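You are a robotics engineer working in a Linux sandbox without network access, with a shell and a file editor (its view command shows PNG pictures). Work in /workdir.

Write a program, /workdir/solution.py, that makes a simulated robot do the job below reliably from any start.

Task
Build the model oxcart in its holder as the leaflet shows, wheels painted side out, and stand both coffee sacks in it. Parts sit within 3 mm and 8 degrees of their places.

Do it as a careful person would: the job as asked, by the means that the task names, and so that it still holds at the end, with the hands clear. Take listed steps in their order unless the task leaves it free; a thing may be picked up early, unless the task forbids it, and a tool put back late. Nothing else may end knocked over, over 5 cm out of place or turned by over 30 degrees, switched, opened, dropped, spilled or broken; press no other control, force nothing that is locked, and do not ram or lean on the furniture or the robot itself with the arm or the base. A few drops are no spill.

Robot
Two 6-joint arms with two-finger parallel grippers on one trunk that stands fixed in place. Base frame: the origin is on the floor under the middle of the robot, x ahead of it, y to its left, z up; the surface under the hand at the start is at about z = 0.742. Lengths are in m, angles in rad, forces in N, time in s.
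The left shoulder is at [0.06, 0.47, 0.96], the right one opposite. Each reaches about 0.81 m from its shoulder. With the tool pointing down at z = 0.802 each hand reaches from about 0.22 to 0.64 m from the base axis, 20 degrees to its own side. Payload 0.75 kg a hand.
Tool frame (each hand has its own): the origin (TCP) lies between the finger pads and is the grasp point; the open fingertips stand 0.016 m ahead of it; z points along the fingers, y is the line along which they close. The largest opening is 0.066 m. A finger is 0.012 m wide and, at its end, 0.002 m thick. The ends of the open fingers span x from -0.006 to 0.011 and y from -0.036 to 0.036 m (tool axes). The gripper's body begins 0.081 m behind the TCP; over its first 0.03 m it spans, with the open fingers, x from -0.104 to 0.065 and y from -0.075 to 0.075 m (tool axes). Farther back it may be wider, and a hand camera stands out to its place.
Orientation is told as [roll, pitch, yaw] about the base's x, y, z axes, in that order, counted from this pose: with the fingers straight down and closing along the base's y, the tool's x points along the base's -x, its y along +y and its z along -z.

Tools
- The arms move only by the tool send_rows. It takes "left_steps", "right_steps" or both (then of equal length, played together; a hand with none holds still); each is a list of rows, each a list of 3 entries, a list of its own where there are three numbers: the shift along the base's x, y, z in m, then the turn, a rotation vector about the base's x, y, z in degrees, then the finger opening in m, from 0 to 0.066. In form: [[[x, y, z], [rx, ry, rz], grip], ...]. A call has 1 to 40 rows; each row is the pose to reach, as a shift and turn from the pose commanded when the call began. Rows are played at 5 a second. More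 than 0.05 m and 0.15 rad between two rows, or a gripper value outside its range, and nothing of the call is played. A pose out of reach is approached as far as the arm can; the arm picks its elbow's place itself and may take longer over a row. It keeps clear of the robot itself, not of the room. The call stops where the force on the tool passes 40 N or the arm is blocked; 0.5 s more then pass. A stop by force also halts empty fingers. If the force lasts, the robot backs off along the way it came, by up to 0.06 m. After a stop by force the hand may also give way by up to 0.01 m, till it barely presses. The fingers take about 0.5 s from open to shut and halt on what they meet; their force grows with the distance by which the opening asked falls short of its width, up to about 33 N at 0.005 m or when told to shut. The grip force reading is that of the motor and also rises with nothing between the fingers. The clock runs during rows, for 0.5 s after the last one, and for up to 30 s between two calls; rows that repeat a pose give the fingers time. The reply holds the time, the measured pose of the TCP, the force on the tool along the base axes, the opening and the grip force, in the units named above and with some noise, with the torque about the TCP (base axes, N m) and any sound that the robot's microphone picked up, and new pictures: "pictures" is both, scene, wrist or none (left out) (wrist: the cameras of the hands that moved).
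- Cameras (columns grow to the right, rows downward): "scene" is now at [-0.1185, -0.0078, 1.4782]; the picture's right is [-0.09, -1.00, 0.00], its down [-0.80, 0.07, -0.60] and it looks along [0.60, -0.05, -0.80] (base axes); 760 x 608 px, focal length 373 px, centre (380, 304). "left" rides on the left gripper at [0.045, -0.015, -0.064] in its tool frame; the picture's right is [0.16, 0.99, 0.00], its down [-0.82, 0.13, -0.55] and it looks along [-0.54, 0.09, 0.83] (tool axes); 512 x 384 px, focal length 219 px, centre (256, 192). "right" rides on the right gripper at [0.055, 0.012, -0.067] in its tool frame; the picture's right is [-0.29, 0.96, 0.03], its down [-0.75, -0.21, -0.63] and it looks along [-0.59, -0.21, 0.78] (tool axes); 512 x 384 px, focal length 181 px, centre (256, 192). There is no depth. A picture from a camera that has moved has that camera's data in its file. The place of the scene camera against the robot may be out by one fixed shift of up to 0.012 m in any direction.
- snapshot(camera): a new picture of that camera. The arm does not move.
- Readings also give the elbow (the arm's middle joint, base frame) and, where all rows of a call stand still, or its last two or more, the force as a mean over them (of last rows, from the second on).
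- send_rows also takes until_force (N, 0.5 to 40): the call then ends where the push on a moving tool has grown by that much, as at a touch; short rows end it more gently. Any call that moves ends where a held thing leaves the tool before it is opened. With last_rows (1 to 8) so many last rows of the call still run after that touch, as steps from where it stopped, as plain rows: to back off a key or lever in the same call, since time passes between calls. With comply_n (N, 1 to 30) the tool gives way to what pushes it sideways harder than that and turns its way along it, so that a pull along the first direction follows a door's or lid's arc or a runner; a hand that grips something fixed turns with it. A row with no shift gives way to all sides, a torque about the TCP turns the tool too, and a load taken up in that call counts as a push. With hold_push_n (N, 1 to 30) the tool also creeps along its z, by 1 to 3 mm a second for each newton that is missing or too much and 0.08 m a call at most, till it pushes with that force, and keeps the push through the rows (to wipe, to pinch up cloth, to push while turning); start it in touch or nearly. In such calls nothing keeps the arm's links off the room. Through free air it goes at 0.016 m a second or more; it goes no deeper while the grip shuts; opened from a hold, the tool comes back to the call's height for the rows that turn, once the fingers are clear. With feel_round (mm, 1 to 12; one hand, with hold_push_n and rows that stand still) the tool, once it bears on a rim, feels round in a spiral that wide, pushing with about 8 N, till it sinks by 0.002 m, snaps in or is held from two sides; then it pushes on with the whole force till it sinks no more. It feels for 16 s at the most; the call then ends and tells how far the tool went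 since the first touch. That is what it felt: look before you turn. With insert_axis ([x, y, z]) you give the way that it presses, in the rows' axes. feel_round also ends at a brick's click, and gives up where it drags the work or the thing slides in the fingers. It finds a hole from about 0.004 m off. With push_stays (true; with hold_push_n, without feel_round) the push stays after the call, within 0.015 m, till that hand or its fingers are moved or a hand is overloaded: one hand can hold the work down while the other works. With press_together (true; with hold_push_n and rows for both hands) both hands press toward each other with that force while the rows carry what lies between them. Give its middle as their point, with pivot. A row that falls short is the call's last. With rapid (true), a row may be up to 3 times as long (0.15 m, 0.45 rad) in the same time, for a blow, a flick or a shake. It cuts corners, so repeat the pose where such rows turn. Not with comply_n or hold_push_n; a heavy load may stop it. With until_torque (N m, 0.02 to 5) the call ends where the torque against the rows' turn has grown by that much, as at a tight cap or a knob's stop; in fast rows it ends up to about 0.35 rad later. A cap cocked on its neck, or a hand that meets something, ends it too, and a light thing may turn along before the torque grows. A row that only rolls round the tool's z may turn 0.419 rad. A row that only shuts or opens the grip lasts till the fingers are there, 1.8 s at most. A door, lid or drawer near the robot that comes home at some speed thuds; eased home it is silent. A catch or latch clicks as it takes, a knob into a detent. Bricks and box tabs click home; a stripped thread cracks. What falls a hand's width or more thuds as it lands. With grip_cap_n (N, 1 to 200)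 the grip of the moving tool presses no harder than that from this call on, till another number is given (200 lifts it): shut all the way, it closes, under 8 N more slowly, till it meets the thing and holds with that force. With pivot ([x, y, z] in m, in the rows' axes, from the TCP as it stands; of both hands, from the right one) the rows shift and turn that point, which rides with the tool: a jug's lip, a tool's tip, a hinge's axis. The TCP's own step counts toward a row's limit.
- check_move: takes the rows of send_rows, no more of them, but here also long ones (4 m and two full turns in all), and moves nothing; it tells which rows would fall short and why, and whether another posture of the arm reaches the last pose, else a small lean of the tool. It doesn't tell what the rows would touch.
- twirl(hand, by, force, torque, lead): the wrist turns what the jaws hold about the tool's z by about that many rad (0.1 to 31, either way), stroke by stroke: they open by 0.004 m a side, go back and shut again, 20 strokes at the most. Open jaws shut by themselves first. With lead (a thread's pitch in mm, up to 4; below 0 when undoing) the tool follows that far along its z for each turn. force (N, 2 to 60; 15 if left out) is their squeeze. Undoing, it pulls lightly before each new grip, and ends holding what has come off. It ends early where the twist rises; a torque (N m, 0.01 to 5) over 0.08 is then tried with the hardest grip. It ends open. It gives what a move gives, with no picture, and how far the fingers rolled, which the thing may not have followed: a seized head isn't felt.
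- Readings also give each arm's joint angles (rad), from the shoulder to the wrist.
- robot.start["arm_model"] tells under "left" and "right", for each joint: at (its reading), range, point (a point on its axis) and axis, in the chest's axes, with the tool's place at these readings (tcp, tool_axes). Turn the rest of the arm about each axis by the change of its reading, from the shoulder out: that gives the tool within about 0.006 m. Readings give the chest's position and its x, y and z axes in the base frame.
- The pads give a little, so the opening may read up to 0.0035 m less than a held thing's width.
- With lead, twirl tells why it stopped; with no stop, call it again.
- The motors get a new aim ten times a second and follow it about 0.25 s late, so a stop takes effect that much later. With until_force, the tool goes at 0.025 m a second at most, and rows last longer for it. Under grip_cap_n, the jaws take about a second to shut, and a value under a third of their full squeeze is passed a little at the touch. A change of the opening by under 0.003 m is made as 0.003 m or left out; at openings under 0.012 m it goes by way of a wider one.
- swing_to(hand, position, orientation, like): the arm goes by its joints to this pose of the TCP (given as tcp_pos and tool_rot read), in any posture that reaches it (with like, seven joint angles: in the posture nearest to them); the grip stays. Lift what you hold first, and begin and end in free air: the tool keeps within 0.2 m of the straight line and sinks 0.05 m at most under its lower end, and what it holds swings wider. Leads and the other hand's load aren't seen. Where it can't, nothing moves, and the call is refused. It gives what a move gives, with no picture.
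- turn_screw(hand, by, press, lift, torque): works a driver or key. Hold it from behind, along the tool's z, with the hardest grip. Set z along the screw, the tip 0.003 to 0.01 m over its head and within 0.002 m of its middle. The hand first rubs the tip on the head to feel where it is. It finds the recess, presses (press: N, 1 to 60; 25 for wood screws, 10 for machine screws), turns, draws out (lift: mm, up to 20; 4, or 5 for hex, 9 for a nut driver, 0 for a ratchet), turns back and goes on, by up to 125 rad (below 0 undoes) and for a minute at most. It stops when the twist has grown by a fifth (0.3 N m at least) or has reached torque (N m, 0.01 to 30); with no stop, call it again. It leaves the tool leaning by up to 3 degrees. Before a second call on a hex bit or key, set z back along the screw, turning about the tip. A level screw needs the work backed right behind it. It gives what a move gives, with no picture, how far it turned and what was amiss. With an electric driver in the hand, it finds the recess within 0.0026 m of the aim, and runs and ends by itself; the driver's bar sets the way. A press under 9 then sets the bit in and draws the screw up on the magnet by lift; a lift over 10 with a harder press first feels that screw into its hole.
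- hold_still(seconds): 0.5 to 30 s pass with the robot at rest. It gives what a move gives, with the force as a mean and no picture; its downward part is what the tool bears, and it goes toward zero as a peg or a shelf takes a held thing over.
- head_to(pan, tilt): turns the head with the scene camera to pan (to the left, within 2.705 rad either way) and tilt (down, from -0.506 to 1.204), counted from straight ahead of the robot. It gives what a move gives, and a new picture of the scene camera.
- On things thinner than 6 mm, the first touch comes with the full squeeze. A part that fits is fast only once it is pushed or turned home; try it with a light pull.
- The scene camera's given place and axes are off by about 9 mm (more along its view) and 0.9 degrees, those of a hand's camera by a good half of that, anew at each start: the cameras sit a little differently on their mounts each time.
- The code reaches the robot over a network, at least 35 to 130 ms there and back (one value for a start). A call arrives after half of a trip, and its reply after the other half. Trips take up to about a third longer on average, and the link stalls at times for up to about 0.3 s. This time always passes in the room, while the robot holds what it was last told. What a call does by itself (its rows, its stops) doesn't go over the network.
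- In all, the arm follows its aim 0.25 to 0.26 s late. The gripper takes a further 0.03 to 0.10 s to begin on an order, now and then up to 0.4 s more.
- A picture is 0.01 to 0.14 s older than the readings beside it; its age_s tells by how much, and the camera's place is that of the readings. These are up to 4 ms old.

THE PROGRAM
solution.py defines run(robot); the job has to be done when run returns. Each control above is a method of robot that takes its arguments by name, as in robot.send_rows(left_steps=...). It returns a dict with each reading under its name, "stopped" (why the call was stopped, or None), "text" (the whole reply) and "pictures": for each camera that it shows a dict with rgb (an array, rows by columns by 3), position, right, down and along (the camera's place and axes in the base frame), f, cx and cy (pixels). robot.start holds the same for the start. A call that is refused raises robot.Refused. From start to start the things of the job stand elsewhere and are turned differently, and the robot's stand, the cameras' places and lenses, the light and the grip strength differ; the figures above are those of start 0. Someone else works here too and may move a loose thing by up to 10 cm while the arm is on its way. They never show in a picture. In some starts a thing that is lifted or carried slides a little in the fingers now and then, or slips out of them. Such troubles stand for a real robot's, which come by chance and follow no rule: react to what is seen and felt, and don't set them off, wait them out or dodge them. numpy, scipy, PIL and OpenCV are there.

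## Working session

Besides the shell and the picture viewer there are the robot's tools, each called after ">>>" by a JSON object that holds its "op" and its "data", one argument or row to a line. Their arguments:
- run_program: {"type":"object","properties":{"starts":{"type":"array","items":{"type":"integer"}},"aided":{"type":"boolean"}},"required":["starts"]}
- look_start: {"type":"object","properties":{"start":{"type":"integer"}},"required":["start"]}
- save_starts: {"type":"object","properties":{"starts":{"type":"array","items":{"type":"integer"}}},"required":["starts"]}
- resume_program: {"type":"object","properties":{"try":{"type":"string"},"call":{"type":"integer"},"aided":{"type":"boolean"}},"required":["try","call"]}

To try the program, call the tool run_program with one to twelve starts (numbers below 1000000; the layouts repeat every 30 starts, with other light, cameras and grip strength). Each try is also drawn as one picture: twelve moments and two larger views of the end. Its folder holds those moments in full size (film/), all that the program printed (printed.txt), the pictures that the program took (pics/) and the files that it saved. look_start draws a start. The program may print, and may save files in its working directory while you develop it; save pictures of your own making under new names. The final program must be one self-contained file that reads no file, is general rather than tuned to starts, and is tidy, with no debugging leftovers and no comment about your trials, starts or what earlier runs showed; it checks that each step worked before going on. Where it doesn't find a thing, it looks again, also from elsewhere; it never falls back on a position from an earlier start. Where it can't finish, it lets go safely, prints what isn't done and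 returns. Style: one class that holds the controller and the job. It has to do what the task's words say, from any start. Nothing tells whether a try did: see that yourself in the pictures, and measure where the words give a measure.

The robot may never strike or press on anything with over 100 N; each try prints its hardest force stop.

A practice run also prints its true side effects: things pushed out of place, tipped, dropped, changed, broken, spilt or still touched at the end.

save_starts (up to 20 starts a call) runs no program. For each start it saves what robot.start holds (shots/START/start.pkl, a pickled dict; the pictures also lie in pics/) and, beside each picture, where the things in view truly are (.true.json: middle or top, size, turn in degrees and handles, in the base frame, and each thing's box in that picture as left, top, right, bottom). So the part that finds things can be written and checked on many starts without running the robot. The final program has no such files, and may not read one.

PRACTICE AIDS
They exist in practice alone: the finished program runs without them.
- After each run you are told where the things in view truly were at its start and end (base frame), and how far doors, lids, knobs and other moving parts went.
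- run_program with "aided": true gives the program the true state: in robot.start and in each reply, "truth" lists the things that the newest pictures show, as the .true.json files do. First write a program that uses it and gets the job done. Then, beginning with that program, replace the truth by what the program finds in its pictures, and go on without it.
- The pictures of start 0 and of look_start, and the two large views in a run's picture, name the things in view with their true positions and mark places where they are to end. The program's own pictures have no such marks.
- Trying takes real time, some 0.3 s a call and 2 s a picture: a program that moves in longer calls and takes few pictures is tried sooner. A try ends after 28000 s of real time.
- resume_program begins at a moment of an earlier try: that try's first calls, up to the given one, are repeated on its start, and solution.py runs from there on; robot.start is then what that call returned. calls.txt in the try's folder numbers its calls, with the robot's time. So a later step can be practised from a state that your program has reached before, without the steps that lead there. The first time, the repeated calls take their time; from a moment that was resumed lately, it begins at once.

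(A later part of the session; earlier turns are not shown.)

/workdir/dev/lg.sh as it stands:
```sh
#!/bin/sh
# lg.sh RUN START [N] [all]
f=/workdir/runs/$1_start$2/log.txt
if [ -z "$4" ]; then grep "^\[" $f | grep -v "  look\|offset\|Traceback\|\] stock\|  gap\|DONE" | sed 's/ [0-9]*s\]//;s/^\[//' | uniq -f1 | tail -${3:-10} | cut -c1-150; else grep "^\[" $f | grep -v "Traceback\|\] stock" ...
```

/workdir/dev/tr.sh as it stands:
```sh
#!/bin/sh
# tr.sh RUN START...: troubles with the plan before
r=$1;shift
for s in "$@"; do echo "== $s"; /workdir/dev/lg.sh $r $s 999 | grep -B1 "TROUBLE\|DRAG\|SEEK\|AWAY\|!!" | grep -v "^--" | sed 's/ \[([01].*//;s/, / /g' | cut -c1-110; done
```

>>> {"op": "run_program", "data": {
  "starts": [178,122,124,127,129,101,102,105],
  "aided": true
}}

```text
start 178: the program ran to its end; ended at 2585 s after 1252 calls; force stops 0; side effects: none; picture: runs/029_start178/film.png
truly, at the start (base frame, m): painted wheel middle [0.394, 0.136, 0.761], turned -6.0 degrees; axle collar middle [0.318, -0.086, 0.753], turned -84.0 degrees; painted wheel middle [0.311, -0.303, 0.761], turned 10.0 degrees; axle collar middle [0.615, -0.145, 0.753], turned -13.0 degrees; grooved post middle [0.626, 0.179, 0.801], turned 107.0 degrees; grooved post middle [0.641, 0.132, 0.801], turned 107.0 degrees; grooved post middle [0.656, 0.084, 0.801], turned 107.0 degrees; grooved post middle [0.671, 0.037, 0.801], turned -157.0 degrees; linchpin middle [0.458, 0.245, 0.755], turned -100.0 degrees; linchpin middle [0.736, 0.317, 0.755], turned -21.0 degrees; side board middle [0.468, -0.192, 0.785], turned 26.0 degrees; side board middle [0.503, -0.263, 0.785], turned 26.0 degrees; end board middle [0.486, -0.227, 0.785], turned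 -154.0 degrees; end board middle [0.521, -0.299, 0.785], turned -154.0 degrees; ox yoke middle [0.316, 0.317, 0.76], turned 89.0 degrees; little coffee sack middle [0.419, -0.551, 0.784], turned 7.0 degrees
truly, at the end (base frame, m): painted wheel middle [0.515, 0.024, 0.807], turned -179.0 degrees; painted wheel middle [0.514, -0.108, 0.807], turned -1.0 degrees; axle collar middle [0.513, -0.125, 0.807], turned 179.0 degrees; grooved post middle [0.454, -0.079, 0.86], turned -1.0 degrees; grooved post middle [0.574, -0.005, 0.86], turned -179.0 degrees; grooved post middle [0.574, -0.08, 0.86], turned 89.0 degrees; grooved post middle [0.455, -0.004, 0.86], turned -89.0 degrees; linchpin middle [0.333, -0.041, 0.825], turned -2.0 degrees; linchpin middle [0.514, -0.136, 0.811], turned 155.0 degrees; side board middle [0.514, -0.079, 0.862], turned 179.0 degrees; side board middle [0.515, -0.004, 0.862], turned -1.0 degrees; end board middle [0.575, -0.042, 0.862], turned 89.0 degrees; end board middle [0.455, -0.041, 0.862], turned 89.0 degrees; ox yoke middle [0.333, -0.04, 0.823], turned -91.0 degrees; little coffee sack middle [0.539, -0.043, 0.869], turned -159.0 degrees; little coffee sack middle [0.488, -0.041, 0.869], turned 112.0 degrees
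co~ co~* wh (drag)wh co co pi pi po po po** po* si si en en yo pi sa sa The oxcart is built.
calls 1252 clock 2584 real 3008 wait 2017 cpu 466

start 122: the program ran to its end; ended at 2219 s after 1091 calls; force stops 0; side effects: none; picture: runs/029_start122/film.png
truly, at the start (base frame, m): painted wheel middle [0.367, 0.311, 0.752], turned 91.0 degrees; axle collar middle [0.359, 0.169, 0.744], turned -78.0 degrees; painted wheel middle [0.335, -0.013, 0.752], turned 77.0 degrees; axle collar middle [0.335, -0.214, 0.744], turned -130.0 degrees; grooved post middle [0.595, 0.384, 0.793], turned 69.0 degrees; grooved post middle [0.577, 0.336, 0.793], turned 69.0 degrees; grooved post middle [0.558, 0.289, 0.793], turned 69.0 degrees; grooved post middle [0.54, 0.241, 0.793], turned -27.0 degrees; linchpin middle [0.714, 0.275, 0.746], turned 98.0 degrees; linchpin middle [0.29, 0.121, 0.746], turned 136.0 degrees; linchpin middle [0.613, 0.131, 0.746], turned -30.0 degrees; side board middle [0.505, -0.115, 0.777], turned -173.0 degrees; side board middle [0.515, -0.196, 0.777], turned -173.0 degrees; end board middle [0.51, -0.155, 0.777], turned -173.0 degrees; end board middle [0.52, -0.236, 0.777], turned -173.0 degrees; ox yoke middle [0.42, 0.477, 0.751], turned -89.0 degrees
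truly, at the end (base frame, m): painted wheel middle [0.513, 0.154, 0.8], turned -4.0 degrees; painted wheel middle [0.504, 0.019, 0.8], turned 176.0 degrees; grooved post middle [0.45, 0.129, 0.854], turned -94.0 degrees; grooved post middle [0.445, 0.052, 0.854], turned -8.0 degrees; grooved post middle [0.572, 0.121, 0.854], turned 178.0 degrees; grooved post middle [0.567, 0.043, 0.854], turned 86.0 degrees; linchpin middle [0.515, 0.183, 0.803], turned -166.0 degrees; side board middle [0.511, 0.125, 0.856], turned -4.0 degrees; side board middle [0.506, 0.047, 0.856], turned 176.0 degrees; end board middle [0.448, 0.091, 0.856], turned -94.0 degrees; end board middle [0.57, 0.082, 0.856], turned -94.0 degrees; ox yoke middle [0.323, 0.099, 0.817], turned -94.0 degrees; little coffee sack middle [0.536, 0.082, 0.863], turned -145.0 degrees; little coffee sack middle [0.483, 0.089, 0.863], turned -148.0 degrees; post block middle [0.54, 0.323, 0.753], turned -111.0 degrees
(sweep)yo yo~ pi~ pi~ wh wh* co co pi pi po po po po si si en en yo pi sa* sa The oxcart is built.
calls 1091 clock 2219 real 2638 wait 1730 cpu 395

start 124: the program ran to its end; ended at 2008 s after 1010 calls; force stops 0; side effects: none; picture: runs/029_start124/film.png
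truly, at the start (base frame, m): painted wheel middle [0.3, 0.124, 0.747], turned -79.0 degrees; axle collar middle [0.384, -0.147, 0.74], turned -104.0 degrees; painted wheel middle [0.402, -0.27, 0.747], turned -81.0 degrees; axle collar middle [0.425, -0.398, 0.74], turned -173.0 degrees; grooved post middle [0.522, 0.31, 0.787], turned 55.0 degrees; grooved post middle [0.494, 0.27, 0.787], turned 55.0 degrees; grooved post middle [0.466, 0.23, 0.787], turned 55.0 degrees; grooved post middle [0.438, 0.19, 0.787], turned -120.0 degrees; linchpin middle [0.525, 0.111, 0.741], turned 151.0 degrees; linchpin middle [0.328, 0.349, 0.741], turned -48.0 degrees; linchpin middle [0.39, 0.041, 0.741], turned -31.0 degrees; side board middle [0.504, -0.198, 0.771], turned 28.0 degrees; side board middle [0.541, -0.267, 0.771], turned 28.0 degrees; end board middle [0.522, -0.233, 0.771], turned -152.0 degrees; end board middle [0.559, -0.302, 0.771], turned -152.0 degrees; ox yoke middle [0.278, 0.21, 0.746], turned -158.0 degrees
truly, at the end (base frame, m): painted wheel middle [0.475, 0.007, 0.793], turned -173.0 degrees; painted wheel middle [0.49, -0.122, 0.793], turned 7.0 degrees; axle collar middle [0.492, -0.139, 0.793], turned -173.0 degrees; grooved post middle [0.428, -0.101, 0.845], turned 7.0 degrees; grooved post middle [0.545, -0.088, 0.845], turned 97.0 degrees; grooved post middle [0.536, -0.014, 0.845], turned -172.0 degrees; grooved post middle [0.42, -0.027, 0.845], turned -82.0 degrees; linchpin middle [0.306, -0.078, 0.811], turned 6.0 degrees; linchpin middle [0.493, -0.15, 0.796], turned 168.0 degrees; side board middle [0.487, -0.094, 0.846], turned -173.0 degrees; side board middle [0.477, -0.02, 0.846], turned 6.0 degrees; end board middle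 [0.424, -0.064, 0.846], turned -83.0 degrees; end board middle [0.54, -0.052, 0.846], turned -84.0 degrees; ox yoke middle [0.305, -0.078, 0.809], turned -83.0 degrees; little coffee sack middle [0.508, -0.055, 0.853], turned 73.0 degrees; little coffee sack middle [0.457, -0.06, 0.853], turned 58.0 degrees
co~ pi~ wh (drag)wh co co pi pi po po po po si si en en yo pi sa sa The oxcart is built.
calls 1010 clock 2008 real 2477 wait 1595 cpu 375

start 127: the program ran to its end; ended at 3203 s after 1505 calls; force stops 0; side effects: none; picture: runs/029_start127/film.png
truly, at the start (base frame, m): painted wheel middle [0.298, 0.39, 0.748], turned 160.0 degrees; axle collar middle [0.493, -0.022, 0.74], turned 172.0 degrees; painted wheel middle [0.335, -0.185, 0.748], turned 68.0 degrees; axle collar middle [0.463, 0.125, 0.74], turned 57.0 degrees; grooved post middle [0.553, 0.414, 0.788], turned -110.0 degrees; grooved post middle [0.533, 0.368, 0.788], turned 66.0 degrees; grooved post middle [0.512, 0.323, 0.788], turned 66.0 degrees; grooved post middle [0.492, 0.277, 0.788], turned 66.0 degrees; linchpin middle [0.52, 0.208, 0.741], turned 92.0 degrees; side board middle [0.54, -0.146, 0.772], turned -140.0 degrees; side board middle [0.591, -0.207, 0.772], turned -140.0 degrees; end board middle [0.566, -0.177, 0.772], turned -140.0 degrees; end board middle [0.617, -0.238, 0.772], turned -140.0 degrees; ox yoke middle [0.36, 0.184, 0.747], turned -98.0 degrees; little coffee sack middle [0.468, -0.345, 0.771], turned -138.0 degrees; little coffee sack middle [0.385, -0.332, 0.771], turned -7.0 degrees
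truly, at the end (base frame, m): painted wheel middle [0.51, 0.133, 0.794], turned 5.0 degrees; axle collar middle [0.524, -0.015, 0.794], turned 5.0 degrees; painted wheel middle [0.523, 0.001, 0.794], turned -175.0 degrees; grooved post middle [0.572, 0.111, 0.847], turned -174.0 degrees; grooved post middle [0.46, 0.023, 0.847], turned 5.0 degrees; grooved post middle [0.58, 0.035, 0.847], turned 96.0 degrees; grooved post middle [0.453, 0.099, 0.847], turned -86.0 degrees; linchpin middle [0.335, 0.05, 0.813], turned 79.0 degrees; linchpin middle [0.525, -0.027, 0.797], turned 113.0 degrees; side board middle [0.512, 0.106, 0.849], turned 6.0 degrees; side board middle [0.519, 0.029, 0.849], turned -174.0 degrees; end board middle [0.576, 0.074, 0.849], turned -84.0 degrees; end board middle [0.457, 0.061, 0.849], turned -85.0 degrees; ox yoke middle [0.335, 0.05, 0.811], turned -84.0 degrees; little coffee sack middle [0.541, 0.068, 0.856], turned -78.0 degrees; little coffee sack middle [0.491, 0.064, 0.856], turned -146.0 degrees
co~ co~ pi~ wh wh co co pi pi po po po po* si si en en yo pi sa*** FAILED sa sa The oxcart is built.
calls 1505 clock 3203 real 3377 wait 2401 cpu 511

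start 129: the program ran to its end; ended at 2425 s after 1181 calls; force stops 0; side effects: none; picture: runs/029_start129/film.png
truly, at the start (base frame, m): painted wheel middle [0.345, 0.182, 0.744], turned -170.0 degrees; axle collar middle [0.314, 0.054, 0.737], turned 134.0 degrees; painted wheel middle [0.388, -0.255, 0.744], turned 42.0 degrees; axle collar middle [0.655, -0.138, 0.737], turned 112.0 degrees; grooved post middle [0.558, 0.328, 0.786], turned 135.0 degrees; grooved post middle [0.594, 0.292, 0.786], turned 135.0 degrees; grooved post middle [0.631, 0.255, 0.786], turned 135.0 degrees; grooved post middle [0.667, 0.219, 0.786], turned 135.0 degrees; linchpin middle [0.464, 0.191, 0.738], turned -145.0 degrees; linchpin middle [0.402, 0.027, 0.738], turned 37.0 degrees; linchpin middle [0.475, 0.035, 0.738], turned 169.0 degrees; side board middle [0.521, -0.276, 0.77], turned 19.0 degrees; side board middle [0.548, -0.354, 0.77], turned -161.0 degrees; end board middle [0.535, -0.315, 0.77], turned -161.0 degrees; end board middle [0.562, -0.393, 0.77], turned -161.0 degrees; ox yoke middle [0.383, 0.35, 0.743], turned 41.0 degrees
truly, at the end (base frame, m): painted wheel middle [0.545, 0.011, 0.792], turned 7.0 degrees; axle collar middle [0.559, -0.142, 0.792], turned 5.0 degrees; painted wheel middle [0.558, -0.125, 0.792], turned -174.0 degrees; axle collar middle [0.543, 0.029, 0.792], turned -175.0 degrees; grooved post middle [0.486, -0.023, 0.847], turned -81.0 degrees; grooved post middle [0.493, -0.102, 0.847], turned 3.0 degrees; grooved post middle [0.609, -0.012, 0.847], turned -175.0 degrees; grooved post middle [0.616, -0.09, 0.847], turned 95.0 degrees; linchpin middle [0.542, 0.04, 0.796], turned 4.0 degrees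; linchpin middle [0.56, -0.154, 0.796], turned 170.0 degrees; linchpin middle [0.364, -0.074, 0.811], turned 67.0 degrees; side board middle [0.555, -0.096, 0.849], turned -174.0 degrees; side board middle [0.548, -0.017, 0.849], turned 5.0 degrees; end board middle [0.613, -0.051, 0.849], turned 96.0 degrees; end board middle [0.49, -0.063, 0.849], turned -85.0 degrees; ox yoke middle [0.364, -0.074, 0.809], turned 96.0 degrees
(drag)co~ pi~ wh wh (drag)co** co pi pi po po po po si si en en yo pi sa sa The oxcart is built.
calls 1181 clock 2425 real 2753 wait 1864 cpu 397

start 101: the program ran to its end; ended at 2492 s after 1212 calls; force stops 0; side effects: none; picture: runs/029_start101/film.png
truly, at the start (base frame, m): painted wheel middle [0.383, 0.102, 0.75], turned 41.0 degrees; axle collar middle [0.509, -0.08, 0.743], turned -94.0 degrees; painted wheel middle [0.437, -0.19, 0.75], turned -159.0 degrees; axle collar middle [0.534, -0.214, 0.743], turned -70.0 degrees; grooved post middle [0.553, 0.355, 0.79], turned 104.0 degrees; grooved post middle [0.564, 0.308, 0.79], turned 13.0 degrees; grooved post middle [0.576, 0.261, 0.79], turned -164.0 degrees; grooved post middle [0.588, 0.214, 0.79], turned 104.0 degrees; linchpin middle [0.481, -0.025, 0.752], turned 125.0 degrees; linchpin middle [0.462, 0.459, 0.744], turned -142.0 degrees; side board middle [0.626, -0.188, 0.774], turned -1.0 degrees; side board middle [0.625, -0.266, 0.774], turned -1.0 degrees; end board middle [0.626, -0.227, 0.774], turned 179.0 degrees; end board middle [0.624, -0.305, 0.774], turned 179.0 degrees; ox yoke middle [0.368, 0.301, 0.749], turned -57.0 degrees; little coffee sack middle [0.466, -0.307, 0.773], turned 177.0 degrees
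truly, at the end (base frame, m): painted wheel middle [0.573, 0.084, 0.795], turned -174.0 degrees; axle collar middle [0.57, 0.1, 0.795], turned 6.0 degrees; painted wheel middle [0.587, -0.043, 0.795], turned -173.0 degrees; axle collar middle [0.589, -0.06, 0.795], turned -174.0 degrees; grooved post middle [0.633, 0.064, 0.847], turned -173.0 degrees; grooved post middle [0.518, 0.051, 0.847], turned -84.0 degrees; grooved post middle [0.642, -0.009, 0.847], turned 96.0 degrees; grooved post middle [0.526, -0.023, 0.847], turned 6.0 degrees; linchpin middle [0.569, 0.112, 0.799], turned 78.0 degrees; linchpin middle [0.59, -0.07, 0.799], turned 112.0 degrees; linchpin middle [0.405, 0.0, 0.813], turned 5.0 degrees; side board middle [0.585, -0.015, 0.849], turned 7.0 degrees; side board middle [0.576, 0.057, 0.849], turned -174.0 degrees; end board middle [0.522, 0.014, 0.849], turned -84.0 degrees; end board middle [0.638, 0.027, 0.849], turned -83.0 degrees; ox yoke middle [0.404, 0.001, 0.811], turned 97.0 degrees
pi~ wh wh co co pi pi po po po po si si* FAILED A post seems to stand a little off its place.
(press)si en en yo pi sa sa* The oxcart is built.
calls 1212 clock 2492 real 2812 wait 2001 cpu 356

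start 102: the program ran to its end; ended at 2390 s after 1223 calls; force stops 0; side effects: none; picture: runs/029_start102/film.png
truly, at the start (base frame, m): painted wheel middle [0.357, 0.267, 0.759], turned 72.0 degrees; axle collar middle [0.336, 0.388, 0.752], turned -166.0 degrees; painted wheel middle [0.329, -0.131, 0.759], turned -130.0 degrees; axle collar middle [0.287, 0.172, 0.752], turned -135.0 degrees; grooved post middle [0.539, 0.527, 0.799], turned 88.0 degrees; grooved post middle [0.538, 0.478, 0.799], turned -2.0 degrees; grooved post middle [0.536, 0.43, 0.799], turned 88.0 degrees; grooved post middle [0.534, 0.381, 0.799], turned 88.0 degrees; linchpin middle [0.616, 0.158, 0.754], turned 111.0 degrees; linchpin middle [0.521, 0.262, 0.754], turned -62.0 degrees; linchpin middle [0.685, 0.147, 0.754], turned -61.0 degrees; side board middle [0.521, -0.088, 0.783], turned 4.0 degrees; side board middle [0.526, -0.166, 0.783], turned 4.0 degrees; end board middle [0.524, -0.127, 0.783], turned -176.0 degrees; end board middle [0.529, -0.205, 0.783], turned -176.0 degrees; ox yoke middle [0.293, 0.517, 0.759], turned 69.0 degrees
truly, at the end (base frame, m): painted wheel middle [0.506, 0.174, 0.805], turned 1.0 degrees; axle collar middle [0.506, 0.19, 0.805], turned -179.0 degrees; painted wheel middle [0.507, 0.043, 0.805], turned 1.0 degrees; axle collar middle [0.508, 0.026, 0.805], turned -179.0 degrees; grooved post middle [0.565, 0.146, 0.856], turned -178.0 degrees; grooved post middle [0.566, 0.072, 0.856], turned 90.0 degrees; grooved post middle [0.448, 0.144, 0.856], turned -89.0 degrees; grooved post middle [0.449, 0.07, 0.856], turned 0.0 degrees; linchpin middle [0.33, 0.106, 0.823], turned 19.0 degrees; linchpin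 middle [0.506, 0.201, 0.808], turned -34.0 degrees; linchpin middle [0.507, 0.016, 0.808], turned 39.0 degrees; side board middle [0.507, 0.145, 0.858], turned -179.0 degrees; side board middle [0.507, 0.071, 0.858], turned 1.0 degrees; end board middle [0.565, 0.109, 0.858], turned -90.0 degrees; end board middle [0.449, 0.107, 0.858], turned -90.0 degrees; ox yoke middle [0.33, 0.106, 0.821], turned 91.0 degrees
pi~ (drag)pi~ pi~ wh wh co co pi* FAILED pi pi po po po po si si en en yo* pi sa sa The oxcart is built.
calls 1223 clock 2390 real 2795 wait 1986 cpu 357

start 105: the program ran to its end; ended at 2094 s after 1077 calls; force stops 0; side effects: none; picture: runs/029_start105/film.png
truly, at the start (base frame, m): painted wheel middle [0.355, 0.253, 0.756], turned -83.0 degrees; axle collar middle [0.35, 0.431, 0.749], turned 4.0 degrees; painted wheel middle [0.316, -0.122, 0.756], turned -84.0 degrees; axle collar middle [0.41, 0.04, 0.756], turned 41.0 degrees; grooved post middle [0.564, 0.359, 0.795], turned 99.0 degrees; grooved post middle [0.571, 0.312, 0.795], turned 100.0 degrees; grooved post middle [0.579, 0.265, 0.795], turned 99.0 degrees; grooved post middle [0.586, 0.218, 0.795], turned 99.0 degrees; linchpin middle [0.623, -0.091, 0.75], turned -33.0 degrees; linchpin middle [0.298, 0.099, 0.75], turned -66.0 degrees; linchpin middle [0.416, 0.133, 0.75], turned 5.0 degrees; side board middle [0.505, -0.116, 0.779], turned 15.0 degrees; side board middle [0.525, -0.19, 0.779], turned 15.0 degrees; end board middle [0.515, -0.153, 0.779], turned -165.0 degrees; end board middle [0.535, -0.227, 0.779], turned -165.0 degrees; ox yoke middle [0.296, 0.357, 0.755], turned -6.0 degrees
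truly, at the end (base frame, m): painted wheel middle [0.489, 0.084, 0.8], turned -176.0 degrees; axle collar middle [0.498, -0.058, 0.8], turned 4.0 degrees; painted wheel middle [0.497, -0.042, 0.8], turned -176.0 degrees; axle collar middle [0.487, 0.101, 0.8], turned -176.0 degrees; grooved post middle [0.548, 0.061, 0.851], turned -179.0 degrees; grooved post middle [0.433, 0.053, 0.851], turned -82.0 degrees; grooved post middle [0.552, -0.011, 0.851], turned 94.0 degrees; grooved post middle [0.438, -0.019, 0.851], turned 0.0 degrees; linchpin middle [0.499, -0.069, 0.804], turned -119.0 degrees; linchpin middle [0.32, 0.009, 0.818], turned 16.0 degrees; linchpin middle [0.487, 0.111, 0.804], turned -11.0 degrees; side board middle [0.49, 0.058, 0.853], turned 4.0 degrees; side board middle [0.496, -0.015, 0.853], turned 4.0 degrees; end board middle [0.55, 0.025, 0.853], turned -86.0 degrees; end board middle [0.437, 0.018, 0.853], turned -86.0 degrees; ox yoke middle [0.32, 0.009, 0.816], turned 93.0 degrees
co~ pi~ pi~ pi~ wh (drag)wh co co pi pi po po po po si si en en yo pi sa sa The oxcart is built.
calls 1077 clock 2094 real 2516 wait 1664 cpu 367
```

```bash
cd /workdir && ls && wc -l src/* && cat dev/mk.sh && grep -n "DEV" src/* && ls runs | tail -20
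```

```text
dev
old
pics
runs
shots
solution.py
src
src_bak1
src_bak2
src_bak3
src_bak4
src_bak5
src_bak6
start0
tmp
   103 src/10_geom.py
   125 src/20_solids.py
    83 src/25_models.py
   248 src/30_vision.py
    66 src/40_kin.py
    90 src/45_job.py
   253 src/50_class.py
   290 src/60_see.py
   176 src/65_find.py
   396 src/70_plan.py
   347 src/75_act.py
   170 src/80_work.py
     3 src/90_run.py
  2350 total
#!/bin/sh
cd /workdir
if [ -z "$1" ]; then cat src/*.py > solution.py; else cat src/*.py dev/debug.py dev/t_$1.py > solution.py; fi
python -c "import ast;ast.parse(open('solution.py').read())"
src/60_see.py:89:                                  sights=sights,  # DEV
src/60_see.py:105:        self.seen = results[0]  # DEV
src/65_find.py:67:                self.rated = getattr(self, 'rated', []) + [ratings.max()]  # DEV
src/65_find.py:101:        self.rated = []  # DEV
src/65_find.py:105:        self.tried = results  # DEV
src/65_find.py:128:            part.score = result.score  # DEV
src/70_plan.py:238:                self.tries = tries  # DEV
src/70_plan.py:300:        self.tried = merits, openness(core)  # DEV
src/75_act.py:93:            self.tried = scores  # DEV
src/75_act.py:121:            result.misfit = misfit  # DEV
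src/75_act.py:132:        self.tried = results  # DEV
027_start118
027_start120
027_start125
027_start126
028_start115
028_start116
028_start117
028_start119
028_start121
028_start123
028_start148
028_start150
029_start101
029_start102
029_start105
029_start122
029_start124
029_start127
029_start129
029_start178
```

```bash
cd /workdir && dev/tr.sh 029 127 101 178 129 102 2>&1 | cut -c1-220 | head -120
```

```text
== 127
134 SEEK sack True ([377.8 -334.6 736.2] [-0.0 0.0 1.0])
677 PLAN 9 post  fL28 [541.4 368.7 798.9]
687 TROUBLE the post's grooves lie otherwise
1117 PLAN 16 sack  fR55 [458.8 -345.1 766.7]
1165 TROUBLE the sack isn't in its place
1176 PLAN 16 sack  fL22 [546.7 62.8 892.8]
1219 TROUBLE the sack isn't in its place
1231 PLAN 16 sack  fL33 [541.1 65.2 892.1]
1272 TROUBLE the sack isn't in its place
1272 FAILED sack
1286 SEEK sack True ([542.4 62.9 820.9] [0.0 -0.0 1.0])
== 101
661 PLAN 11 side board  fR41 [629.3 -180.5 773.2]
714 TROUBLE the side board isn't in its place
714 FAILED side board
728 SEEK side board True ([586.9 -7.9 823.1] [-0.0 0.0 1.0])
1084 PLAN 17 sack  fR44 [455.9 -375.3 770.5]
1131 TROUBLE the sack isn't in its place
== 178
89 PLAN 2 collar aside pL11>lL11>pL22>fL-69 [321.8 -92.1 749.6]
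93 TROUBLE the collar isn't where it was
108 SEEK collar True ([309.6 -182.4 748.9] [-0.0 0.0 1.0])
163 PLAN 1 wheel  pR11>fR-79 [310.8 -308.4 748.1]
163 DRAG rack dR16 [494.6 -254.1 749.4] [3.5 -36.8 0.0]
182 SEEK rack True ([498.7 -281.0 749.3] [0.0 0.0 1.0])
591 PLAN 8 post  fL-64 [674.2 28.2 795.9]
592 !! send_rows stopped in row 15 (left hand): the arm was blocked; the commanded pose is now the measured on
594 TROUBLE stopped in row 15 (left hand): the arm was blocked; the commanded pose is now the measured one
597 PLAN 8 post  fL-64 [549.6 142.4 852.7]
604 TROUBLE the post doesn't show in the hand
672 PLAN 9 post  pL55>fL55 [634.0 168.0 774.8]
676 TROUBLE the post isn't where it was
690 SEEK post True ([497.2 208.8 774.6] [-0.0 -0.0 1.0])
== 129
67 DRAG collar dR-36!3 [659.6 -139.6 730.5] [-12.2 -68.9 0.0]
84 SEEK collar True ([654.7 -168.7 741.8] [0.3 1.0 0.0])
200 PLAN 2 collar  pL44>fL38 [422.3 73.8 743.8]
222 TROUBLE the fingers missed the collar
223 PLAN 2 collar  pL-37>fL-38 [421.2 71.1 742.5]
226 TROUBLE the collar isn't where it was
241 SEEK collar True ([402.8 47.9 731.6] [-0.0 -0.0 1.0])
241 DRAG collar dL31 [402.8 47.9 731.6] [-55.0 95.3 0.0]
267 SEEK collar True ([348.3 139.9 732.1] [-0.0 -0.0 1.0]) []
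== 102
77 PLAN 4 pin aside lL-14>pL22>fL-68d4 [523.3 258.4 789.7]
84 DRAG pin dL-42!11 [685.5 141.2 754.7] [-19.1 108.3 0.0]
104 SEEK pin True ([693.5 152.5 754.6] [-1.0 -0.2 0.0])
468   sag 3.39
469 TROUBLE the pin doesn't go in
941 PLAN 14 yoke  fL10 [298.6 514.4 785.3]
985 TROUBLE the yoke isn't in its place
```

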